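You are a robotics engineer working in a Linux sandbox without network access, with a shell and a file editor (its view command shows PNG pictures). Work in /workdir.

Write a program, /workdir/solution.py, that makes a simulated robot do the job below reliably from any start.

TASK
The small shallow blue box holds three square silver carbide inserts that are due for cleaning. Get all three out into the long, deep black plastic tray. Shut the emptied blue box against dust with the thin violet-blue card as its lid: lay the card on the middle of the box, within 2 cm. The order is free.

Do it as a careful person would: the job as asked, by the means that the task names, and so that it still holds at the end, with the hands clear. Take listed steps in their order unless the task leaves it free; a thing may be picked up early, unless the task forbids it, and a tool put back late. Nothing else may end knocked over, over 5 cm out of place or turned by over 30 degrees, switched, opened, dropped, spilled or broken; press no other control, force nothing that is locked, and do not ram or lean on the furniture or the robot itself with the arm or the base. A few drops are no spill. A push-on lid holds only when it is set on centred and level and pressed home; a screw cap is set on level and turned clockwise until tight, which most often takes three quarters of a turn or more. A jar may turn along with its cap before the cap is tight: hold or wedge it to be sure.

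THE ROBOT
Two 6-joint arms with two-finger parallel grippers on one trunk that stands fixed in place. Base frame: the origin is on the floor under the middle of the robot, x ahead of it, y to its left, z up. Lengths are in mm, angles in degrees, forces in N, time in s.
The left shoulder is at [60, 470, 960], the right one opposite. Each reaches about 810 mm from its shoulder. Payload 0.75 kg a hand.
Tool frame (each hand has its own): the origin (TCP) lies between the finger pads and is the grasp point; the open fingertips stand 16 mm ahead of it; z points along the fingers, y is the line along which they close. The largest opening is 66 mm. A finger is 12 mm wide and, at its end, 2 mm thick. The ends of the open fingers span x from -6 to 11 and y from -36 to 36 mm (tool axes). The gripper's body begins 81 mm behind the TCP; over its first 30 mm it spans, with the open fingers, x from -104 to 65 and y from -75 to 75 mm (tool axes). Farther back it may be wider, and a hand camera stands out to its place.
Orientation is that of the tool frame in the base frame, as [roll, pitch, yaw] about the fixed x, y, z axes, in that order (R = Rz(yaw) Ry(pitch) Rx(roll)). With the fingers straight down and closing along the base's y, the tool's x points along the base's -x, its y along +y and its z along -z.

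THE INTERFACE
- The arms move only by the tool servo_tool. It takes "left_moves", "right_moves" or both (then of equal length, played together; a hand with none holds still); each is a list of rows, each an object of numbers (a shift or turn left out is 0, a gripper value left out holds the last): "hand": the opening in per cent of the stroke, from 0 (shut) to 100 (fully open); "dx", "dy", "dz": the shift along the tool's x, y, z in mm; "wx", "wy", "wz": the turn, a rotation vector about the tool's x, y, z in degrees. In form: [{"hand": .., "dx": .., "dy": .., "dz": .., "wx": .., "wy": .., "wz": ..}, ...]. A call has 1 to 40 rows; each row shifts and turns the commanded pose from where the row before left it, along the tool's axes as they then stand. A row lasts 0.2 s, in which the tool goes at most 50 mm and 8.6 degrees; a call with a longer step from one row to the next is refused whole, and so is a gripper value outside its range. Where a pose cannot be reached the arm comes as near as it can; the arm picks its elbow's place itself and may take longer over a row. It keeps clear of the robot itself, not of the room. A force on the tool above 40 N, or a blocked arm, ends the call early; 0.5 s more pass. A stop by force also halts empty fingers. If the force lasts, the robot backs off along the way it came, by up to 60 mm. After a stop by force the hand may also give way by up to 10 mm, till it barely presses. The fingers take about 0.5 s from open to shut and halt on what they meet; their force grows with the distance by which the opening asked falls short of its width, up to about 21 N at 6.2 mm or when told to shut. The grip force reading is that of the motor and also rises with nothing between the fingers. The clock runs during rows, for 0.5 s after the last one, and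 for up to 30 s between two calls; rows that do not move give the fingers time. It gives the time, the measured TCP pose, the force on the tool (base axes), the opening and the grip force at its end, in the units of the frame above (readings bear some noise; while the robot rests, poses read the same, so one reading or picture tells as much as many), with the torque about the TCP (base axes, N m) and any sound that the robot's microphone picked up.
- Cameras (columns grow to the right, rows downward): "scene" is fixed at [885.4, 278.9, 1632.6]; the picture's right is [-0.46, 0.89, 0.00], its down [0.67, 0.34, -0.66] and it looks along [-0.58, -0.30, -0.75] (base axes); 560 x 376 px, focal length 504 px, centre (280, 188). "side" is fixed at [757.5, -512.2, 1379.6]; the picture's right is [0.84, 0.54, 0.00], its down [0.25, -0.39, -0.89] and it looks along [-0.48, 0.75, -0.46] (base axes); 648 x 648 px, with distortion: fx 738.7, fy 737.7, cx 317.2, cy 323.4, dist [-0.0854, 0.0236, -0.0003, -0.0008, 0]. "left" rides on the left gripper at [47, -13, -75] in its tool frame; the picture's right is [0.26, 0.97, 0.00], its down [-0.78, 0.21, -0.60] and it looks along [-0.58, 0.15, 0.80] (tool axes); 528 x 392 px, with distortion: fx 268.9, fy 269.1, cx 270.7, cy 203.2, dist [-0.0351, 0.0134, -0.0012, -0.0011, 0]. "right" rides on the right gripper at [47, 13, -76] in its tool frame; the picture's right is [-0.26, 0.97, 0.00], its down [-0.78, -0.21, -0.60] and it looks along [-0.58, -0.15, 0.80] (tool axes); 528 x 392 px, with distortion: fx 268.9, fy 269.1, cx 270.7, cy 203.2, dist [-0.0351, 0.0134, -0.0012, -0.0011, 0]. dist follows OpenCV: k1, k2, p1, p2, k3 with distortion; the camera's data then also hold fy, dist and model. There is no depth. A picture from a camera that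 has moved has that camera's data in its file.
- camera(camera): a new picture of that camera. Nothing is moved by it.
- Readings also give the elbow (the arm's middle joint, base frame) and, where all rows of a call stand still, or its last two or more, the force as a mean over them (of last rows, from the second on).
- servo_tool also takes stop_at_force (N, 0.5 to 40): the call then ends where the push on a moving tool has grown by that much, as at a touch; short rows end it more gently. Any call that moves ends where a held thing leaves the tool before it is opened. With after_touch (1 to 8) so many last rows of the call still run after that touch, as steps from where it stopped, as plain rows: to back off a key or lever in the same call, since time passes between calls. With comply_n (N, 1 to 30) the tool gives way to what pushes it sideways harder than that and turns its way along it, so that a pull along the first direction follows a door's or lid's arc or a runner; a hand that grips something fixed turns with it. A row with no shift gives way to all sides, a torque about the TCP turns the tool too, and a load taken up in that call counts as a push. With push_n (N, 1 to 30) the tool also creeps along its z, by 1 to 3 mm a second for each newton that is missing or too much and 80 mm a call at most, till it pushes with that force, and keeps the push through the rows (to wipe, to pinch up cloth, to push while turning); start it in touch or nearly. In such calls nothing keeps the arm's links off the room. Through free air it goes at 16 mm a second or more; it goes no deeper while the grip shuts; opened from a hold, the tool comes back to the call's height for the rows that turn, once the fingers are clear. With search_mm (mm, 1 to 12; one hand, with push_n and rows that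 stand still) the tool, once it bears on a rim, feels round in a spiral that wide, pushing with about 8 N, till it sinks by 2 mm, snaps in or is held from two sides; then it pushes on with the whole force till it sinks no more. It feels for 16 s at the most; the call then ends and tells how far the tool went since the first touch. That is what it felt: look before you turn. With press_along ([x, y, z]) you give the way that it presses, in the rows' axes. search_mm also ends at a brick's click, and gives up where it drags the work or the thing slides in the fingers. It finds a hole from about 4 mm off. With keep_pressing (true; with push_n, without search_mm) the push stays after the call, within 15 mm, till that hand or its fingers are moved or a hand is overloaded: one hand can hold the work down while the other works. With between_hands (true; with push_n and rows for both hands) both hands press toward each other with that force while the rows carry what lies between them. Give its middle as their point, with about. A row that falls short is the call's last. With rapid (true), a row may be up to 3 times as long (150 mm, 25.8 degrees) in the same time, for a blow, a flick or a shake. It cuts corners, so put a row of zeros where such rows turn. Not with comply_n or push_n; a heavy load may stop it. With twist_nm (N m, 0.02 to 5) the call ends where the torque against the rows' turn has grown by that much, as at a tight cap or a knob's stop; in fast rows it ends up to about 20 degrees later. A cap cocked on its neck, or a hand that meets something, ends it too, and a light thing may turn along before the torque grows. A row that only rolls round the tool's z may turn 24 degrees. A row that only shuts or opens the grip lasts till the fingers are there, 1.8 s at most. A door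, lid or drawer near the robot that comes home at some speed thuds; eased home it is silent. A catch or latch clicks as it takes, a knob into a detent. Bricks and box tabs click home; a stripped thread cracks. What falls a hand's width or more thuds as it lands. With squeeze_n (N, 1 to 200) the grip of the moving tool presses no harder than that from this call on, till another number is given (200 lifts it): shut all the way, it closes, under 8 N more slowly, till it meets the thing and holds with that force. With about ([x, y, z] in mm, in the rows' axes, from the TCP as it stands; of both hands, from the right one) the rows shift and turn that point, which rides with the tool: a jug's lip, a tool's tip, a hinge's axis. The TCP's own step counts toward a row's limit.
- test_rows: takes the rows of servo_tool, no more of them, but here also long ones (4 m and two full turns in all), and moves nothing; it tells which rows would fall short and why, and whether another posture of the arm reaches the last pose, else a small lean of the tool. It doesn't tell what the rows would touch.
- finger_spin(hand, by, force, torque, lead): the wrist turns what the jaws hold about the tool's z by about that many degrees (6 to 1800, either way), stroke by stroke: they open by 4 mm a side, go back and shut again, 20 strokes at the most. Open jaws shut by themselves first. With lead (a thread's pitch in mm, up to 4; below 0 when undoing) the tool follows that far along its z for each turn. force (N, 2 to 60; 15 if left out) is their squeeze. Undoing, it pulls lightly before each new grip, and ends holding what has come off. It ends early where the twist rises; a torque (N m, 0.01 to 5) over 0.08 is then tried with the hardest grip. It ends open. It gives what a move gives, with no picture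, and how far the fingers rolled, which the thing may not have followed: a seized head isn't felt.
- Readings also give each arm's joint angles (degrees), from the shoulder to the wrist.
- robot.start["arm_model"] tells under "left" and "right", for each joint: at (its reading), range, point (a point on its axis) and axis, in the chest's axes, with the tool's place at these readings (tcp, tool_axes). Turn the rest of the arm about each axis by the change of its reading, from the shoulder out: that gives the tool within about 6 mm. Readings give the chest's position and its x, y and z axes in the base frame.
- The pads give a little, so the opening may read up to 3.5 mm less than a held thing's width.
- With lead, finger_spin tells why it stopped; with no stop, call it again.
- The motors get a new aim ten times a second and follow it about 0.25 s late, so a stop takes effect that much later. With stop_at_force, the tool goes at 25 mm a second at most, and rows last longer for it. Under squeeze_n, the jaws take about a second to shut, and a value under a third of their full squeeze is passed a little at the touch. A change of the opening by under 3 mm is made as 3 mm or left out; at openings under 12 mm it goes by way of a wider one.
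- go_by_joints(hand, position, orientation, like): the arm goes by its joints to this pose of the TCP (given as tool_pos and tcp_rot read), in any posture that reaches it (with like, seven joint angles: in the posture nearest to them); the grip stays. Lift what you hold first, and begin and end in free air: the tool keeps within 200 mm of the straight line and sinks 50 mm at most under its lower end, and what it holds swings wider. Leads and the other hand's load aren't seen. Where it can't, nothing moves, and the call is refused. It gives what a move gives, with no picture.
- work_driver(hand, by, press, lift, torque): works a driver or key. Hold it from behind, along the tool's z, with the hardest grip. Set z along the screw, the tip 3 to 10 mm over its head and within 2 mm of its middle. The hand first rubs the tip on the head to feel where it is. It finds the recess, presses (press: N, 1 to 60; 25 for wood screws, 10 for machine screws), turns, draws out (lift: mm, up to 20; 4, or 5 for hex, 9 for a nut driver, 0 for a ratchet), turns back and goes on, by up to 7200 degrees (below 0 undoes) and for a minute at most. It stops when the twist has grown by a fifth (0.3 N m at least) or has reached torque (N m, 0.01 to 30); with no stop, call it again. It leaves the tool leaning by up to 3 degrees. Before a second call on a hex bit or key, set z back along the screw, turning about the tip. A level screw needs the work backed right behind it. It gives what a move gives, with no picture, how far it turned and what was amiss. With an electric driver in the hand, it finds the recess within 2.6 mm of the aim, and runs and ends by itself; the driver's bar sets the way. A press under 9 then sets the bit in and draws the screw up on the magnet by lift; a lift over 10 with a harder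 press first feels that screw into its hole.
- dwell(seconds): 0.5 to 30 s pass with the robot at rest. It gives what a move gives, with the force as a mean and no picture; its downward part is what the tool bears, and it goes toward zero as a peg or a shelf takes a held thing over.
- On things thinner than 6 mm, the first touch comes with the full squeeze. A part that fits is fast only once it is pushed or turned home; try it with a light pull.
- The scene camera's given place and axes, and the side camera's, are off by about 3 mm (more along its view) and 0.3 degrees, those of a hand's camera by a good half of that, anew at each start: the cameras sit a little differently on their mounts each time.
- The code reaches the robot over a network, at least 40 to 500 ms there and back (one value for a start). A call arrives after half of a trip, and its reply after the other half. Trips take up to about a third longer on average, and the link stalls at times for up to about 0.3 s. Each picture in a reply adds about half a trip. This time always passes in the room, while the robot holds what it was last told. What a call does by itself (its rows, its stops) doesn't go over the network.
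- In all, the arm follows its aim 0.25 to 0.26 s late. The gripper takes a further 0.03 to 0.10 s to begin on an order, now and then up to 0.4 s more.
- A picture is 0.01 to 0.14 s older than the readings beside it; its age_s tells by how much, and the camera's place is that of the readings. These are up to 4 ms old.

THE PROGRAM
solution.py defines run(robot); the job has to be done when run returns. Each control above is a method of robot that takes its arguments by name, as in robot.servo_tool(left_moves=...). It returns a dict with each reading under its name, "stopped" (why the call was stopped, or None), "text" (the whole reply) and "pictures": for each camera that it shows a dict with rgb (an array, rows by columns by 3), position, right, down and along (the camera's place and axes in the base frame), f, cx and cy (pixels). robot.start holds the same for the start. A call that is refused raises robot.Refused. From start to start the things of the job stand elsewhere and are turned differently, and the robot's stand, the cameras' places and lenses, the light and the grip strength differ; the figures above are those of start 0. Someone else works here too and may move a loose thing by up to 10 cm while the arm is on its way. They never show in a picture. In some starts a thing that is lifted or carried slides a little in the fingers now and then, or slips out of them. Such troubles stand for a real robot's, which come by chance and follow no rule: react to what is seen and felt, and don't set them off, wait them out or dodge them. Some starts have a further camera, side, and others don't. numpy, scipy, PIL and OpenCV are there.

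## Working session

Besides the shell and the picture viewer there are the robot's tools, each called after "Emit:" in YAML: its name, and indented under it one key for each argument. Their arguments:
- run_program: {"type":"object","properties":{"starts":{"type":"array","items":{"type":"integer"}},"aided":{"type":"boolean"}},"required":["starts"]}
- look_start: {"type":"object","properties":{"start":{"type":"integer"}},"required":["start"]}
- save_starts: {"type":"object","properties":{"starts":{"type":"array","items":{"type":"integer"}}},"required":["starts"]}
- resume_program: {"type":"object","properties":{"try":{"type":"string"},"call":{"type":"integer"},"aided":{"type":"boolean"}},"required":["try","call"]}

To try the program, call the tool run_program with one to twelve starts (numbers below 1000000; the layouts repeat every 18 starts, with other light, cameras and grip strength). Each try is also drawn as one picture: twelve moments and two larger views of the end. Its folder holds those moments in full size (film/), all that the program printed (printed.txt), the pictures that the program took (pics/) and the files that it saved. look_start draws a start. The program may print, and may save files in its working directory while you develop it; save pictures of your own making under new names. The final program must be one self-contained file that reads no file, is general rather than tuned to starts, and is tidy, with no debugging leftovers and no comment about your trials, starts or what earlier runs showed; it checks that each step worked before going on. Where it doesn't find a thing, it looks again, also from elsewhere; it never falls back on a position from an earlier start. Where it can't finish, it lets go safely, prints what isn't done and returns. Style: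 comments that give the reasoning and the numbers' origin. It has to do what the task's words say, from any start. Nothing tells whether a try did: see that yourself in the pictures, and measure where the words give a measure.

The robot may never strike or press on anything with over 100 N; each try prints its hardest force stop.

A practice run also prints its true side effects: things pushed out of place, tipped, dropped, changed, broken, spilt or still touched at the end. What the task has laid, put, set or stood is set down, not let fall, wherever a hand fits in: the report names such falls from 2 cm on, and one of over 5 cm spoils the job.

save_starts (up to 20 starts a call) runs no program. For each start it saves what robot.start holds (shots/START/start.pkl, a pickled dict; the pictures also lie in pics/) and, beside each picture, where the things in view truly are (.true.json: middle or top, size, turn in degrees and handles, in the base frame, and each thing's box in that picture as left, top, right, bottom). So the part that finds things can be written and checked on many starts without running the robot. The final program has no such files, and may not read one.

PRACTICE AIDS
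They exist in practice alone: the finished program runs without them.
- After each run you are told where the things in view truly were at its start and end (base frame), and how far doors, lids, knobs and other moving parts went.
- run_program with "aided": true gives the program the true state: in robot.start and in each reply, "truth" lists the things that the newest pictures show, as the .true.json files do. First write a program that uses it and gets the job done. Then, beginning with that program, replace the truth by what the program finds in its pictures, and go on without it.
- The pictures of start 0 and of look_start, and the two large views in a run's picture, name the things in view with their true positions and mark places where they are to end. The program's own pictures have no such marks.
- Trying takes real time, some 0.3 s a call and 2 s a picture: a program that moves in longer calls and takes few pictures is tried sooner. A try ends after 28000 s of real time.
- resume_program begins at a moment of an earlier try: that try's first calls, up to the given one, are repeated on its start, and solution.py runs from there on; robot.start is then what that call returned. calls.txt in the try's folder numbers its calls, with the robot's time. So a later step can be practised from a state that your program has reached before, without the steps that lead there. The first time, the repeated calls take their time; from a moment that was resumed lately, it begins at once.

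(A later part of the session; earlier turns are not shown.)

```bash
cd /workdir && ls && wc -l src/*.py && cat src/f_job.py
```

```text
__pycache__
build.sh
dev
pics
runs
shots
solution.py
src
start0
summ.py
   51 src/a_head.py
  360 src/b_vision.py
   80 src/c_finger.py
  297 src/d_arm.py
  109 src/e_plan.py
  546 src/f_job.py
 1443 total


# ---------------------------------------------------------------- the job

INSERTS = 3
# The middle and the reach of the part of the bench that the arms can work on. The height is a first
# guess only: the hand camera measures it, and the fingers feel for it.
BENCH, BENCH_REACH = np.array([450.0, 0.0, 880.0]), 380.0
# The fingertips cross the bench this high: the tray is 69 mm tall and nothing near it over 76.
TRAVEL = 92.0
# Things are lifted this high, 15 mm over the box's rim.
LIFT = BOX.height + 15
# A firm hold on a few grams of carbide; the card is squeezed no harder than its weight needs.
SQUEEZE = {INSERT: 12.0, CARD: 8.0}
# How much wider than its width a held thing may read: an insert's diagonal; for the card, less than the box.
ASKEW = {INSERT: 7.0, CARD: 3.5}
# The task allows the card 20 mm from the box's middle; half of that is left for the measuring error.
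LID_WITHIN = 10.0


class Job:
    def __init__(self, robot):
        self.robot = robot
        self.arms = [Arm(robot, "left"), Arm(robot, "right")]
        self.arm = None         # the arm at work; the places below are as its camera sees them
        self.things = {}        # box, tray and card by their kinds
        self.tray_seen_by = None    # the arm whose camera last measured the tray
        self.slant = 0.0        # how far from level the card was last seen to lie on the box
        self.card_home = None   # where the card last lay free on the bench
        self.in_tray = []       # inserts seen in the tray, in the tray's own axes
        self.spots = []         # how far along the tray inserts were set down
        self.held = None        # the thing in the fingers, at the place from which it was taken
        self.hold = None        # and how it was taken

    box = property(lambda self: self.things[BOX])
    tray = property(lambda self: self.things[TRAY])
    card = property(lambda self: self.things[CARD])
    bench = property(lambda self: self.box.foot[2] if BOX in self.things else BENCH[2])

    # -- arms

    def rise(self):
        """Straight up to the travelling height."""
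        pose = self.arm.pose()
        if pose.tip[2] < self.bench + TRAVEL - 10:
            self.arm.go(pose.at_height(self.bench + TRAVEL), 8, 80)

    def park(self):
        """Both hands high beside their own shoulders, clear of the work and of the fixed cameras' view."""
        if self.arm:
            self.rise()
        for arm in self.arms:
            pose = Pose(arm.chain.shoulder + [200, -90 * arm.sign, 160], 180)
            if arm.pose().distance(pose) > 30:
                arm.go(pose, 20, 200, STROKE)

    def use(self, *things):
        """Work with the arm whose shoulder is nearest to all of these things; change arms only for 20 mm or more."""
        way = lambda arm: max(np.linalg.norm(thing.foot - arm.chain.shoulder) for thing in things)
        arm = min(self.arms, key=lambda arm: way(arm) - 20 * (arm is self.arm))
        if arm is not self.arm:
            self.park()
            self.arm = arm

    def look_from(self, point, height=100.0):
        """Take the open, empty hand over a point and look at it."""
        self.rise()
        self.arm.go(self.arm.vantage(np.r_[point[:2], self.bench], height), opening=STROKE)
        return self.arm.look()

    # -- finding things

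    def fixed_views(self):
        views = []
        for name in ("scene", "side"):
            if name in self.robot.start["pictures"]:
                views.append(View(self.robot.camera(camera=name)["pictures"][name]))
                for arm in self.arms:
                    arm.hide_in(views[-1])
        return views

    def survey(self, *kinds, doubted=None):
        """Find things to about a centimetre with the fixed cameras or, where these fail or are doubted, with the hands'."""
        self.park()
        views = self.fixed_views()
        for kind in kinds:
            thing = locate(views, Thing(kind, BENCH, 0), BENCH_REACH)
            dbg('survey', thing, round(thing.score, 2))  # DEV
            if thing.score < (0.45 if kind is TRAY else 0.2) or kind is doubted:
                thing = self.search(kind, thing)
            known = self.things.get(kind, thing)
            # A thing that is about where it was keeps its finer measurement.
            if kind not in self.things or kind is doubted or not thing.agrees_with(known):
                self.things[kind] = thing.turned_like(known)
                if kind is TRAY:
                    self.tray_seen_by = None

    def search(self, kind, hint):
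        """Look for a thing from high over the bench, first where a hint of it showed."""
        points = [hint.foot] if hint.score > 0.05 else []
        points += [BENCH + [x, y, 0] for y in (200, 50, -100, -250) for x in (-100, 70)]
        working = self.arm
        try:
            for point in points:
                arm = self.arms[int(point[1] < 0)]
                if arm is not self.arm:
                    self.park()
                    self.arm = arm
                thing = locate([self.look_from(point, 180)], Thing(kind, point, 0), 200)
                dbg('search', thing, round(thing.score, 2))  # DEV
                if thing.score > 0.45:
                    return thing
            raise Trouble("the %s is nowhere to be seen" % kind.name)
        finally:
            self.park()
            self.arm = working

    def over_box(self, card, margin=0.0):
        """Whether the card's outline reaches over the box's, or to within a margin of it."""
        return self.box.outside(card.to_base(CARD.rim)).min() < margin

    def measure(self, view, kind, reach, swing=90):
        """Measure the box or the card in a hand view, near where it was. True if it is there."""
        for other in (TRAY, CARD):
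            if other is not kind:
                view.hide(self.things[other].corners(), 2)
        rough = locate([view], self.things[kind], reach, swing)
        if rough.score < 0.03:
            return False
        if kind is CARD and self.over_box(rough, 10):
            # At the box the card may lie aslant, so there it can't serve to level the hand.
            fitted, slant = refine(view, rough, rough.foot, height=12.0, tilt=8.0, ground=BOX)
            self.slant = np.linalg.norm(turn_of(slant))
            dbg('    at box', fitted, '%.2f/%.2f' % (rough.score, fitted.score), turn_of(slant))  # DEV
        else:
            fitted = self.arm.level_by(view, rough)
        if fitted.score < GOOD_FIT:
            return False
        self.things[kind] = fitted.turned_like(self.things[kind])
        return True

    def visit(self, kind):
        """Measure the box or the card from right above it, wherever it has got to. Returns the view."""
        for attempt in range(4):
            before = self.things[kind]
            view = self.look_from(before.foot)
            if not self.measure(view, kind, 130):
                # The tray and the card may be what hides it.
                self.survey(*dict.fromkeys((TRAY, CARD, kind)), doubted=kind if attempt == 2 else None)
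            elif self.things[kind].distance(before) < 25:
                return view
        raise Trouble("the hand camera can't make out the %s" % kind.name)

    def measure_tray(self, view):
        """Measure the tray in a view from above it. True if it is about where it was."""
        fitted = fit_tray(view, self.tray.at_height(self.bench))
        dbg('    tray', fitted, '%.2f' % fitted.score, 'wrong %.2f' % contradicted(view, fitted))  # DEV
        if fitted.score < 0.5 or contradicted(view, fitted) > 0.15:
            return False
        self.things[TRAY], self.tray_seen_by = fitted, self.arm
        return True

    def inserts_in_tray(self, view):
        """Add the inserts that a view shows in the tray to the known ones; returns those in view."""
        found = find_inserts(view, self.tray, self.tray.foot + WALL * UP, TRAY.length / 2)
        for insert in found:
            place = self.tray.to_own(insert.foot)
            self.in_tray = [other for other in self.in_tray if np.linalg.norm(other - place) > 11] + [place]
        dbg('    in tray', found, len(self.in_tray))  # DEV
        return found

    def visit_tray(self, along=None):
        """Measure the tray from above a point this far along it; by default, the point nearest to the box."""
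        for attempt in range(4):
            where = np.clip(self.tray.to_own(self.box.foot)[0], -60, 60) if along is None else along
            view = self.look_from(self.tray.to_base([where, 0, 0]), 130 + 15 * attempt)
            if self.measure_tray(view):
                return self.inserts_in_tray(view)
            self.survey(TRAY, doubted=TRAY if attempt == 2 else None)
        raise Trouble("the hand camera can't make out the tray")

    def count_in_tray(self):
        """Count the inserts in the tray anew: over where they were seen and, if need be, from end to end."""
        places = [np.mean(self.in_tray, 0)[0]] if self.in_tray else []
        self.in_tray = []
        for along in places + [0, 70, -70]:
            if len(self.in_tray) < INSERTS:
                self.visit_tray(along)
        return len(self.in_tray)

    # -- taking and setting down

    def take(self, thing, hold, see, depth=4.0):
        """Pinch a thing by its edges and lift it; `see` measures it anew at each stage.

        The fingertips go down till they bear on the thing's floor, or are `depth` below it.
        """
        dbg('take', thing, hold)  # DEV
        self.rise()
        self.arm.go(hold.pose(thing).at_height(self.bench + TRAVEL))
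        # At 30 mm the tip is above the box's walls; at 7 it is above inserts and card.
        for height, within in ((30, 2.0), (7, 1.2)):
            for _ in range(3):
                self.arm.go(hold.pose(thing).shifted(height * UP), within, 70, hold.opening)
                thing = see(thing)
                dbg('  hover', height, 'err', self.arm.pose().tip - hold.pose(thing).tip)  # DEV
                if self.arm.pose().distance(hold.pose(thing)) < 1.5 * within:
                    break
        self.arm.lower(hold.pose(thing).tip[2], depth)
        pose = hold.pose(see(thing))
        off = (self.arm.pose().tip - pose.tip) @ Pose(pose.tip, pose.yaw).axes
        dbg('  down: off', off, 'tilt', self.arm.pose().tilt - pose.tilt)  # DEV
        if abs(off[1]) > (hold.opening - thing.kind.width) / 2 + 0.5 or abs(off[0]) > 0.3 * thing.kind.length:
            raise Trouble("the fingers came down beside the %s" % thing.kind.name)
        self.arm.grip(0, squeeze_n=SQUEEZE[thing.kind])
        self.held, self.hold = thing, hold
        dbg('  grip', self.arm.opening)  # DEV
        self.check_hold()
        self.arm.go(self.arm.pose().at_height(self.bench + LIFT), 5, 40)
        self.check_hold()

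    def holding(self):
        """The pads give, so a held thing reads up to 3.5 mm under its width."""
        return self.held is not None and -4.5 < self.arm.opening - self.held.kind.width < ASKEW[self.held.kind]

    def check_hold(self):
        if not self.holding():
            raise Trouble("the %s isn't in the fingers" % self.held.kind.name)

    def let_go(self):
        """Open by 3.5 mm beside each finger, and rise."""
        self.arm.grip(max(self.arm.opening, self.held.kind.width) + 7)
        self.held = None
        self.arm.go(self.arm.pose().shifted(20 * UP), 5, 40)
        self.rise()

    def set_down(self, floor):
        """Lower the held thing till it bears, within 8 mm of the expected height, and let go."""
        if not self.arm.lower(floor, 8):
            raise Trouble("found nothing to set the %s on" % self.held.kind.name)
        self.check_hold()
        self.let_go()

    def make_room(self, thing, blocker, distance, see, obstacles):
        """Slide a thing away from what is in the gripper's way, with the fingertips resting on it."""
        outward = unit(np.array([np.subtract(*blocker.outside(thing.foot + [step, -step])) for step in np.eye(3)]))
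        away = outward * (1 if blocker.outside(thing.foot) > 0 else -1)
        top = UP * (WALL if thing.kind is BOX else thing.kind.height)
        sides = (0,) if thing.kind is INSERT else (0, 14, -14)
        holds = [Hold(0, turned, lean, shift=(0, side), cost=0.05 * abs(side))
                 for turned, lean, side in product((0, 90, 180, 270), LEANS, sides)]
        hold = best_hold(self.arm, thing.shifted(top), holds, obstacles)
        dbg('make room', thing, blocker, away * distance, hold)  # DEV
        if hold is None or hold.shortfall > 4:
            raise Trouble("no room for the fingers at the %s" % thing.kind.name)
        self.rise()
        self.arm.go(hold.pose(thing).at_height(self.bench + TRAVEL), opening=hold.opening)
        self.arm.go(hold.pose(thing).shifted(top + 28 * UP), 3, 70)
        thing = see(thing)
        self.arm.go(hold.pose(thing).shifted(top + 7 * UP), 2, 70)
        self.arm.lower(hold.pose(thing).tip[2] + top[2], 4)
        # Aiming 5 mm too deep keeps a few newtons on the tips.
        self.arm.drive(self.arm.pose().shifted(away * distance - 5 * UP), 20, free=False)
        self.arm.go(self.arm.pose().shifted(25 * UP), 5, 40)

    def see_flat(self, thing):
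        """The box or the card measured anew from close by."""
        if not self.measure(self.arm.look(), thing.kind, 12, 6):
            raise Trouble("the %s is no longer under the hand" % thing.kind.name)
        return self.things[thing.kind]

    # -- the inserts

    def inserts_on(self, view, ground, middle, reach):
        """The inserts round a middle in the box or, with ground None, on the bench."""
        if ground is BOX:
            return find_inserts(view, self.box, np.r_[middle[:2], self.bench + WALL], reach)
        for thing in self.things.values():
            view.hide(thing.corners(), 4)
        return find_inserts(view, None, np.r_[middle[:2], self.bench], reach)

    def inserts_in_box(self):
        """Look into the box. Each arm has its own errors, so the tray beside it must be measured by the same arm."""
        view = self.visit(BOX)
        if self.tray_seen_by is not self.arm:
            self.visit_tray()
            view = self.visit(BOX)
        return self.inserts_on(view, BOX, self.box.foot, BOX.length / 2)

    def strays(self):
        """Look for an insert that has slipped onto the bench, round the box and the tray."""
        for x, y in ((0, 0), (-90, 0), (90, 0), (0, 90), (0, -90), (-90, 90), (90, 90), (-90, -90), (90, -90)):
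            point = self.box.to_base([x, y, 0])
            found = self.inserts_on(self.look_from(point, 120), None, point, 90)
            if found:
                return self.inserts_on(self.look_from(found[0].foot), None, found[0].foot, 30)
        return []

    def take_insert(self, inserts, ground):
        """Take whichever of the inserts has the most room round it."""
        plans = []
        for insert in inserts:
            obstacles = [other for other in inserts if other is not insert] + list(self.things.values())
            hold = best_hold(self.arm, insert, insert_holds(), obstacles)
            if hold:
                plans.append((hold, insert, obstacles))
        if not plans:
            raise Trouble("no insert is within reach")
        hold, insert, obstacles = min(plans, key=lambda plan: plan[0].cost)

        def see(before):
            view = self.arm.look()
            if ground is BOX and not self.measure(view, BOX, 12, 6):
                raise Trouble("the box is no longer under the hand")
            near = [other for other in self.inserts_on(view, ground, before.foot, 30) if other.distance(before) < 8]
            if not near:
                raise Trouble("the insert is no longer under the hand")
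            return near[0].turned_like(before)

        if hold.shortfall <= 3:
            self.take(insert, hold, see)
        elif ground is BOX and hold.blocker.kind is TRAY:
            self.make_room(self.box, self.tray, hold.shortfall + 8, self.see_flat, obstacles + [insert])
        else:
            self.make_room(insert, hold.blocker, hold.shortfall + 6, see, obstacles)

    def over_free_spot(self):
        """Carry the held insert over a spot of the tray's floor that is seen to be free; returns the pose for it."""
        self.rise()
        for _ in range(4):
            taken = self.spots + [place[0] for place in self.in_tray]
            holds = drop_holds(taken, self.tray.to_own(self.arm.pose().tip)[0], self.hold.lean)
            hold = best_hold(self.arm, self.tray.shifted(WALL * UP), holds, [self.tray])
            dbg('drop', hold, hold and hold.pose(self.tray).tip)  # DEV
            if hold is None or hold.shortfall > MARGIN[TRAY]:
                raise Trouble("no free spot in the tray is within reach")
            self.arm.go(hold.pose(self.tray).at_height(self.bench + TRAVEL), 4, 100)
            self.check_hold()
            view = self.arm.look(empty=False)
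            view.hide(Thing(INSERT, self.arm.pose().tip, self.arm.pose().yaw).corners(), 12)
            if not self.measure_tray(view):
                self.things[TRAY] = locate([view] + self.fixed_views(), self.tray, 140).turned_like(self.tray)
                continue
            spot = hold.pose(self.tray.shifted(WALL * UP))
            if all(np.linalg.norm(insert.foot - spot.tip) > 19 for insert in self.inserts_in_tray(view)):
                if self.arm.pose().distance(spot) < 15:
                    return spot
        raise Trouble("the tray isn't under the hand")

    def put_in_tray(self):
        """Set the held insert down on the tray's floor."""
        spot = self.over_free_spot()
        # Centre the hand while it is still above the rim, and again halfway down.
        for height in (TRAVEL - 10, 40, 10):
            if height < 50 or self.arm.pose().distance(spot) > 3:
                self.arm.go(spot.shifted(height * UP), 3, 70)
        self.check_hold()
        self.set_down(spot.tip[2])
        self.spots.append(self.tray.to_own(spot.tip)[0])
        if not any(np.linalg.norm(insert.foot - spot.tip) < 16 for insert in self.visit_tray(self.spots[-1])):
            raise Trouble("the insert doesn't show where it was set down")

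    def move_an_insert(self):
        """Bring one more insert into the tray. True when there is none left to bring."""
        if not self.holding():
            self.use(self.box)
            inserts, ground = self.inserts_in_box(), BOX
            if not inserts and self.count_in_tray() < INSERTS:
                inserts, ground = self.strays(), None
            if not inserts:
                return True
            self.take_insert(inserts, ground)
        if self.holding():
            self.put_in_tray()
        return False

    # -- the card

    def lid(self):
        """The card as it is to lie."""
        return Thing(CARD, self.box.foot + BOX.height * UP, self.box.yaw)

    def laying_hold(self, goal, lean):
        return best_hold(self.arm, goal, card_holds(lean, CARD.width + 7), [self.tray])

    def plan_card(self, goal):
        """Holds for taking the card and for laying it on a goal, of equal lean so that it arrives level."""
        obstacles = [self.tray] if self.over_box(self.card) else [self.tray, self.box]
        plans = [(best_hold(self.arm, self.card, card_holds(lean, 64), obstacles), self.laying_hold(goal, lean))
                 for lean in LEANS]
        plans = [plan for plan in plans if all(plan)]
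        if not plans:
            raise Trouble("the arm doesn't reach both the card and its place")
        return min(plans, key=lambda plan: plan[0].cost + plan[1].cost)

    def card_pose(self, view, goal):
        """The hand's pose that puts the held card on a goal, by where the card now sits in the fingers."""
        now = self.arm.pose()
        level = turn(self.hold.lean * heading(now.yaw - 90) - now.tilt)
        view.position, view.axes = now.tip + level @ (view.position - now.tip), level @ view.axes
        guess = Thing(CARD, np.zeros(3), now.yaw)
        guess = guess.shifted(now.tip - Hold(0, 0, self.hold.lean, shift=self.hold.shift).pose(guess).tip)
        card, correction = refine(view, locate([view], guess, 20, 6), now.tip, height=3.0, tilt=6.0, reaches=(24, 12, 6, 3))
        dbg('    in hand', card, round(card.score, 2), 'vs', guess, turn_of(correction))  # DEV
        if card.score < 0.5:
            card, correction = guess, np.eye(3)
        swing = turn(UP * wrap(goal.yaw - card.yaw, CARD.period))
        return Pose.of(goal.foot + swing @ (now.tip - card.foot), swing @ correction @ level @ now.axes)

    def carry_card(self, goal):
        """Carry the held card over a goal, low and round the tray so that a slip does no harm."""
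        hold = self.laying_hold(goal, self.hold.lean)
        if hold is None:
            raise Trouble("the card's place is out of reach")
        start, end = self.arm.pose(), hold.pose(goal)
        card = (self.held.corners() - self.hold.pose(self.held).tip) @ self.hold.pose(self.held).axes
        points = np.vstack([finger_points(self.arm.opening), BODY, card])
        low, high = self.bench + LIFT, self.bench + TRAVEL
        route = low_route(start.at_height(low), end.at_height(low), points, self.tray)
        dbg('route', route and [pose.tip for pose in route], hold)  # DEV
        for pose in route or [start.at_height(high), end.at_height(high), end.at_height(low)]:
            self.arm.go(pose, 6, 80)
            self.things[CARD] = Thing(CARD, np.r_[pose.tip[:2], self.bench], pose.yaw)
            self.check_hold()

    def check_box_below(self):
        """The held card hides a box that is right below it, so blue in any camera's view tells of a move."""
        views = [self.arm.look(empty=False)] + self.fixed_views()
        for view in views:
            view.hide(self.card.at_height(self.arm.pose().tip[2]).corners(), 2)
        box = locate(views, self.box, 130)
        dbg('    box below', box, round(box.score, 2))  # DEV
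        if box.score > 0.12 and box.distance(self.box) > ROUGH:
            self.things[BOX] = box
            raise Trouble("the box has been moved")

    def lay_card(self, goal):
        """Lay the held card down on a goal that it is right above."""
        for gap in (14, 7):
            pose = self.card_pose(self.arm.look(empty=False), goal)
            self.arm.go(pose.shifted(gap * UP), 1.5, 50)
            dbg('  lid err', self.arm.pose().tip - pose.tip, pose.tilt)  # DEV
            self.check_hold()
        self.set_down(pose.tip[2])
        self.things[CARD] = goal

    def lid_sits(self, view):
        """Whether the card lies level on the middle of the box, whose rim shows beside it."""
        view.hide(self.card.corners(), 1)
        self.things[BOX] = locate([view], self.box, 40, 6)
        dbg('lid', self.card, self.box, round(self.box.score, 2), round(self.slant, 1))  # DEV
        return (self.card.distance(self.box) < LID_WITHIN and abs(wrap(self.card.yaw - self.box.yaw, 180)) < 10
                and self.card.foot[2] > self.bench + BOX.height / 2 and self.slant < 4.5)

    def shut_box(self):
        """One more step toward the card's lying on the box. True when it is seen to lie there."""
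        if self.holding():
            self.put_back()
        self.use(self.box, self.card_home)
        view = self.visit(CARD)
        if self.over_box(self.card):
            if self.lid_sits(view):
                return True
            # Take it off again. Nothing lies under the fingertips here, so they stop 1 mm above its underside.
            self.take(self.card, self.plan_card(self.card_home)[0], self.see_flat, depth=-1.0)
            self.put_back()
            return False
        if not self.over_box(self.card, 30):
            self.card_home = self.card
        if self.inserts_in_box():
            raise Trouble("the box isn't empty")
        taking, laying = self.plan_card(self.lid())
        dbg('card plan', taking, laying)  # DEV
        if laying.shortfall > 2:
            self.make_room(self.box, self.tray, laying.shortfall + 5, self.see_flat, [self.tray, self.box])
        elif taking.shortfall > 2:
            self.make_room(self.card, taking.blocker, taking.shortfall + 6, self.see_flat, [self.tray, self.box])
        else:
            self.take(self.card, taking, self.see_flat)
            self.carry_card(self.lid())
            self.check_box_below()
            self.lay_card(self.lid())
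        return False

    # -- the whole

    def put_back(self):
        """Set the held thing down where it came from."""
        if self.held.kind is CARD:
            self.carry_card(self.card_home)
            return self.lay_card(self.card_home)
        pose = self.hold.pose(self.held)
        self.rise()
        for stage in (pose.at_height(self.bench + TRAVEL), pose.shifted(30 * UP), pose.shifted(8 * UP)):
            self.arm.go(stage, 3, 70)
        self.set_down(pose.tip[2])

    def repeat(self, step, most):
        """Run a step till it says that all is done. Each run looks afresh, so a trouble only costs a turn."""
        for _ in range(most):
            try:
                if self.held and not self.holding():
                    self.let_go()
                if step():
                    return True
            except Trouble as trouble:
                print("Trying again:", trouble)
        return False

    def find_all(self):
        self.survey(TRAY, BOX, CARD)
        self.card_home = self.card
        return True

    def free_hand(self):
        if self.holding():
            self.put_back()
        return True

    def withdraw(self):
        self.park()
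        return True

    def do(self):
        """Returns what isn't done."""
        if not self.repeat(self.find_all, 2):
            return ["nothing is done: the box, the tray and the card weren't all found"]
        undone = []
        emptied = self.repeat(self.move_an_insert, 14)
        self.repeat(self.free_hand, 2)
        if not emptied or len(self.in_tray) < INSERTS:
            undone.append("only %d of the %d inserts were seen in the tray" % (len(self.in_tray), INSERTS))
        if not (emptied and self.repeat(self.shut_box, 10)):
            undone.append("the box isn't seen to be shut with the card")
        self.repeat(self.free_hand, 2)
        if not self.repeat(self.withdraw, 3):
            undone.append("the hands aren't clear of the work")
        return undone


def run(robot):
    undone = Job(robot).do()
    for item in undone:
        print("Not done:", item)
    if not undone:
        print("The inserts lie in the tray and the card lies on the box.")
```

```bash
cd /workdir && cat src/a_head.py src/d_arm.py
```

```text
"""Move three carbide inserts from the blue box into the black tray, then shut the box with the card.

Units are mm, degrees, N and s; places are in the base frame unless a comment says otherwise.
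"""
from functools import cache
from itertools import pairwise, product

import cv2
import numpy as np
from scipy.spatial.transform import Rotation

UP = np.array([0.0, 0.0, 1.0])


class Trouble(Exception):
    """A step that didn't work."""


# ---------------------------------------------------------------- geometry

def turn(vector):
    """Rotation matrix of a rotation vector in degrees."""
    return cv2.Rodrigues(np.radians(np.array(vector, float)))[0]


def turn_of(matrix):
    """Rotation vector, in degrees, of a rotation matrix."""
    return Rotation.from_matrix(matrix).as_rotvec(degrees=True)


def unit(vector):
    return vector / max(np.linalg.norm(vector), 1e-9)


def heading(yaw):
    """Level unit vector at this angle from the base's x."""
    return np.array([np.cos(np.radians(yaw)), np.sin(np.radians(yaw)), 0.0])


def wrap(angle, period):
    """The angle brought into +-period/2."""
    return (angle + period / 2) % period - period / 2


def rounded_outline(length, width, radius, z):
    """Points round a rectangle with rounded corners, its length along x."""
    points = []
    for start, sx, sy in ((0, 1, 1), (90, -1, 1), (180, -1, -1), (270, 1, -1)):
        corner = np.array([sx * (length / 2 - radius), sy * (width / 2 - radius), z])
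        points += [corner + radius * heading(start + a) for a in (0, 30, 60, 90)]
    return np.array(points)


# ---------------------------------------------------------------- the arms

class Pose:
    """The place of TIP, the heading of the tool's x, and a level rotation vector that tilts the hand."""

    def __init__(self, tip, yaw, tilt=(0, 0, 0)):
        self.tip, self.yaw, self.tilt = np.array(tip, float), float(yaw), np.array(tilt, float)
        self.axes = turn(self.tilt) @ np.column_stack([heading(yaw), heading(yaw - 90), -UP])

    @classmethod
    def of(cls, tip, axes):
        axis = np.cross(-UP, axes[:, 2])
        tilt = unit(axis) * np.degrees(np.arccos(np.clip(-axes[2, 2], -1, 1)))
        x = turn(-tilt) @ axes[:, 0]
        return cls(tip, np.degrees(np.arctan2(x[1], x[0])), tilt)

    def shifted(self, by):
        return Pose(self.tip + by, self.yaw, self.tilt)

    def at_height(self, z):
        return self.shifted(UP * (z - self.tip[2]))

    def toward(self, other, share, swing=None):
        """The pose this share of the way to another, turning by `swing` or else the shorter way."""
        swing = wrap(other.yaw - self.yaw, 360) if swing is None else swing
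        return Pose(self.tip + share * (other.tip - self.tip), self.yaw + share * swing,
                    self.tilt + share * (other.tilt - self.tilt))

    def distance(self, other):
        return np.linalg.norm((self.tip - other.tip)[:2])

    def to_base(self, points):
        return self.tip + points @ self.axes.T


class Chain:
    """Kinematics of one arm's six turning joints, from the robot's own arm model."""

    def __init__(self, start, side):
        model = start["arm_model"][side]
        chest, frame = np.array(start["chest position"]), np.array(start["chest axes"])
        self.used = [i for i, (low, high) in enumerate(model["range"]) if high > low]
        self.rest = np.array(model["at"])[self.used]
        self.range = np.array(model["range"])[self.used]
        self.points = np.array(model["point"])[self.used] @ frame + chest
        self.hinges = np.array(model["axis"])[self.used] @ frame
        self.tcp = np.array(model["tcp"]) @ frame + chest
        self.axes = Rotation.from_matrix((np.array(model["tool_axes"]) @ frame).T).as_matrix()
        shoulder, elbow, wrist = self.points[[1, 2, 4]]
        self.shoulder, self.hand_length = shoulder, np.linalg.norm(self.tcp - wrist)
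        self.stretch = np.linalg.norm(elbow - shoulder) + np.linalg.norm(wrist - elbow)

    def forward(self, joints):
        """The TCP's place and axes, and each joint's point and axis."""
        rotation, shift, points, hinges = np.eye(3), np.zeros(3), [], []
        for point, hinge, angle in zip(self.points, self.hinges, joints - self.rest):
            points.append(rotation @ point + shift)
            hinges.append(rotation @ hinge)
            step = turn(hinge * angle)
            shift, rotation = shift + rotation @ (point - step @ point), rotation @ step
        return rotation @ self.tcp + shift, rotation @ self.axes, np.array(points), np.array(hinges)

    def inverse(self, tcp, axes, near):
        """Joint angles for a pose, found by damped Newton steps from a posture near it."""
        joints = np.array(near, float)
        for _ in range(50):
            place, rotation, points, hinges = self.forward(joints)
            error = np.r_[tcp - place, turn_of(axes @ rotation.T)]
            if np.abs(error).max() < 0.005:
                break
            slope = np.vstack([np.radians(np.cross(hinges, place - points)).T, hinges.T])
            step = np.linalg.solve(slope.T @ slope + 1e-3 * np.eye(6), slope.T @ error)
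            joints += step * min(1.0, 15 / max(np.abs(step).max(), 1e-9))
        return joints


class Arm:
    """One arm, steered in joint space so that each joint's friction can be made up for."""

    # Friction holds a joint short of its aim. These are the leads that it needs going down and going
    # up, measured with slow sweeps; each free move improves them, within 0.6 degrees.
    LEADS = np.array([(-0.12, -1.9, -0.35, -0.05, -0.25, -0.25), (0.15, 0.4, 0.25, 0.15, 0.25, 0.15)])
    # Errors that shift the fingertips by under 0.4 mm aren't worth a new aim.
    SMALL = np.array([0.04, 0.08, 0.06, 0.12, 0.1, 0.3])
    SHOULDER = np.eye(6)[1]

    def __init__(self, robot, side):
        self.robot, self.side = robot, side
        self.sign = 1 if side == "left" else -1
        self.chain = Chain(robot.start, side)
        self.lead = self.LEADS.copy()
        self.skew = np.eye(3)       # turns the read orientation into the true one
        self.levelled = False
        self.mounts = []            # (weight, place, axes) of the camera in the tool frame
        self.read(robot.start)
        self.aim = self.joints.copy()

    def read(self, reply):
        self.angles = reply[self.side + "_joint angles"]
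        self.tcp = np.array(reply[self.side + "_tool_pos"], float)
        self.axes = Rotation.from_euler("xyz", reply[self.side + "_tcp_rot"], degrees=True).as_matrix()
        self.opening = reply[self.side + "_opening"]
        self.joints = self.chain.inverse(self.tcp, self.axes, np.array(self.angles)[self.chain.used])

    def pose(self):
        axes = self.skew @ self.axes
        return Pose.of(self.tcp + axes @ TIP, axes)

    # -- what the arm can reach

    def bearing(self, point):
        return np.degrees(np.arctan2(*(point - self.chain.shoulder)[1::-1]))

    def twist(self, pose):
        """About the angle that the last joint needs: 0 with the tool's x toward the shoulder."""
        return wrap(pose.yaw - 180 - self.bearing(pose.tip), 360)

    def spare(self, pose):
        """How much farther the wrist could go with the elbow still bent by 26 degrees."""
        wrist = pose.tip - pose.axes @ TIP - self.chain.hand_length * self.skew.T @ pose.axes[:, 2]
        return self.chain.stretch * np.cos(np.radians(13)) - np.linalg.norm(wrist - self.chain.shoulder)

    def joints_for(self, pose, near):
        return self.chain.inverse(pose.tip - pose.axes @ TIP, self.skew.T @ pose.axes, near)

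    def reaches(self, pose):
        if self.spare(pose) < 0:
            return False
        # Start from a half-bent arm that points at the pose.
        joints = self.joints_for(pose, np.array([-self.bearing(pose.tip), 35, 65, 0, 80, self.twist(pose)]))
        return np.all((joints > self.chain.range[:, 0] + 4) & (joints < self.chain.range[:, 1] - 4))

    def leaned(self, pose):
        """The pose, with the fingers pointing outward as much as is needed to reach it."""
        outward = heading(self.bearing(pose.tip) - 90)
        for extra in range(50):
            tried = Pose(pose.tip, pose.yaw, pose.tilt + extra * outward)
            if self.spare(tried) >= 0:
                return tried
        raise Trouble("the %s arm can't reach (%.0f, %.0f, %.0f)" % (self.side, *pose.tip))

    def vantage(self, point, height):
        """A pose from which the camera sees a point just ahead of the fingertips.

        The camera goes on the side away from the shoulder, where leaning the hand for more reach
        turns its view down onto the work. 20 degrees are kept from the last joint's stop.
        """
        bearing = self.bearing(point)
        yaw = -self.sign * max(90, 20 - self.sign * bearing)
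        for lean in range(0, 45, 3):
            pose = Pose(point, yaw, lean * heading(bearing - 90))
            pose = pose.shifted(pose.axes[:, 2] * height / pose.axes[2, 2] + 10 * heading(yaw))
            if self.spare(pose) > 10:
                break
        return pose

    # -- moving

    def send(self, aims, rest, opening=None, **options):
        """Play joint aims as rows of servo_tool, then stand still for `rest` rows."""
        rows = []
        tcp, axes = self.chain.forward(self.aim)[:2]
        for aim in aims:
            next_tcp, next_axes = self.chain.forward(aim)[:2]
            rotation = turn_of(axes.T @ next_axes)
            # A change of lead can make a step longer than a row may be (50 mm, 8.6 degrees).
            parts = int(max(np.linalg.norm(next_tcp - tcp) / 48, np.linalg.norm(rotation) / 8.4)) + 1
            for part in range(parts):
                shift = (axes @ turn(rotation * part / parts)).T @ (next_tcp - tcp) / parts
                rows.append(dict(zip(("dx", "dy", "dz", "wx", "wy", "wz"), map(float, np.r_[shift, rotation / parts]))))
            tcp, axes, self.aim = next_tcp, next_axes, aim
        rows += [{"dx": 0.0} for _ in range(rest)]
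        if opening is not None:
            rows[0]["hand"] = float(np.clip(100 * opening / STROKE, 0, 100))
        for first in range(0, len(rows), 40):
            reply = self.robot.servo_tool(**{self.side + "_moves": rows[first:first + 40]}, **options)
            self.read(reply)
            if reply["stopped"]:
                self.rebase()
                raise Trouble("a move was stopped: " + reply["stopped"])

    def rebase(self):
        """Rows count from the commanded pose, which a stop leaves unknown: command one outright."""
        tcp, axes = self.tcp + 5 * UP, self.axes
        try:
            reply = self.robot.go_by_joints(hand=self.side, position=tcp.tolist(), like=list(self.angles),
                                            orientation=Rotation.from_matrix(axes).as_euler("xyz", degrees=True).tolist())
        except self.robot.Refused:
            self.aim = self.joints.copy()
            return
        self.read(reply)
        self.aim = self.joints.copy() if reply["stopped"] else self.chain.inverse(tcp, axes, self.joints)

    def drive(self, pose, speed, opening=None, free=True):
        """One straight move, at `speed` mm/s."""
        start = self.pose()
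        # Turning by way of the last joint's middle keeps it off its stops.
        swing = self.twist(pose) - self.twist(start) + self.bearing(pose.tip) - self.bearing(start.tip)
        count = 1 + int(max(np.linalg.norm(pose.tip - start.tip) / (0.2 * speed),
                            (abs(swing) + np.linalg.norm(pose.tilt - start.tilt)) / 7))
        wanted, aim, aims = self.joints, self.aim, []
        expected, way = self.joints.copy(), np.zeros(6, int)
        for share in np.arange(1, count + 1) / count:
            wanted = self.joints_for(self.leaned(start.toward(pose, share, swing)), wanted)
            moves = np.abs(wanted - expected) > self.SMALL
            way[moves] = np.sign(wanted - expected)[moves]
            expected[moves] = wanted[moves]
            aim = np.where(moves, wanted + np.where(way > 0, self.lead[1], self.lead[0]), aim)
            aims.append(aim)
        self.send(aims, 2, opening)
        if free:
            for joint in np.flatnonzero(way):
                self.lead[int(way[joint] > 0), joint] += 0.5 * (expected[joint] - self.joints[joint])
            self.lead = np.clip(self.lead, self.LEADS - 0.6, self.LEADS + 0.6)

    def go(self, pose, within=5.0, speed=150.0, opening=None):
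        """Move through free air till the readings put the tip this near the pose (twice that in height)."""
        for _ in range(5):
            self.drive(pose, speed, opening)
            if np.linalg.norm((self.pose().tip - pose.tip) * [1, 1, 0.5]) < within:
                break

    def grip(self, opening, **options):
        self.send([], 4, opening, **options)

    def lower(self, floor, depth):
        """Let the tip down from just above `floor` till it bears lightly, or is `depth` below that.

        The force reading is mostly friction, so the touch is told from the tip's staying behind.
        Only the shoulder turns: the other joints stay put, and with them the tip's place. Going
        down it lags 0.6 degrees at most; 0.9 without the tip sinking is a touch of a few newtons.
        """
        level, shoulder = self.pose().tip[2], self.joints[1]
        per_mm = np.degrees(1 / np.linalg.norm((self.tcp - self.chain.shoulder)[:2]))
        # Where no touch is wanted (a depth below 0), the first step stops short and the others are finer.
        stride = 2.0 if depth > 0 else 0.8
        step = shoulder + 0.2 + per_mm * max(level - floor + 3 * min(depth, 0), 0) - self.aim[1]
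        for _ in range(25):
            self.send([self.aim + step * self.SHOULDER], 2)
            step, z = stride * per_mm, self.pose().tip[2]
            dbg('      lower z-floor %.1f' % (z - floor), self.pose().tip[:2], 'lag %.2f %.2f' % (self.aim[1] - shoulder, self.aim[1] - self.joints[1]))  # DEV
            if z < floor - depth:
                break
            if z < level - 0.7:
                level, shoulder = z, self.joints[1]
            elif self.aim[1] - shoulder > 0.9:
                return True
        return False

    # -- the hand camera

    def look(self, empty=True):
        """A picture from the hand camera, placed by the calibrated mount and the known skew."""
        view = View(self.robot.camera(camera=self.side)["pictures"][self.side])
        view.position, view.axes = self.axes.T @ (view.position - self.tcp), self.axes.T @ view.axes
        if empty and self.opening > 18:
            share = calibrate(view, self.opening)
            if share > 0.5:
                # A wide opening measures the camera's distance best.
                self.mounts.append(((share * self.opening) ** 2, view.position, view.axes))
        if self.mounts:
            weights, places, axes = zip(*self.mounts)
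            view.position = np.average(places, 0, weights)
            view.axes = Rotation.from_matrix(axes).mean(weights).as_matrix()
        for side in (-1, 1):
            finger = on_finger(FINGER, self.opening, side)
            view.hide(np.vstack(finger[:2]), 1)
            view.hide(np.vstack([*finger[1:], on_finger(SLIDE, self.opening, side)]), 2)
        axes = self.skew @ self.axes
        view.position, view.axes = self.tcp + axes @ view.position, axes @ view.axes
        return view

    def level_by(self, view, thing):
        """Fit a thing in this arm's view, and take from a good fit the hand's true tilt.

        The readings are up to 6 degrees off at first; later that changes by about a degree with the posture.
        """
        spread = 0.7 if self.levelled else 4.0
        fitted, correction = refine(view, thing, self.tcp, height=8.0, tilt=spread)
        dbg('    fit', fitted, '%.2f/%.2f' % (thing.score, fitted.score), turn_of(correction @ self.skew))  # DEV
        if fitted.score < GOOD_FIT or np.linalg.norm(turn_of(correction)) > 3 + 2 * spread:
            return Thing(thing.kind, thing.foot, thing.yaw)
        self.skew, self.levelled = correction @ self.skew, True
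        view.position, view.axes = self.tcp + correction @ (view.position - self.tcp), correction @ view.axes
        return fitted

    def hide_in(self, view):
        """Mark this arm, as a row of 80 mm cubes and the gripper's hull, as covering part of a fixed camera's picture."""
        points = self.chain.forward(self.joints)[2]
        cube = 40 * np.array(np.meshgrid(*[(-1, 1)] * 3)).reshape(3, -1).T
        for a, b in zip(points[[0, 2, 4]], points[[2, 4, 5]]):
            for centre in np.linspace(a, b, 10):
                if (centre - view.position) @ view.axes[:, 2] > 80:
                    view.hide(centre + cube, 1)
        view.hide(self.pose().to_base(np.vstack([finger_points(self.opening), BODY, BODY - 40 * UP])), 3)
```

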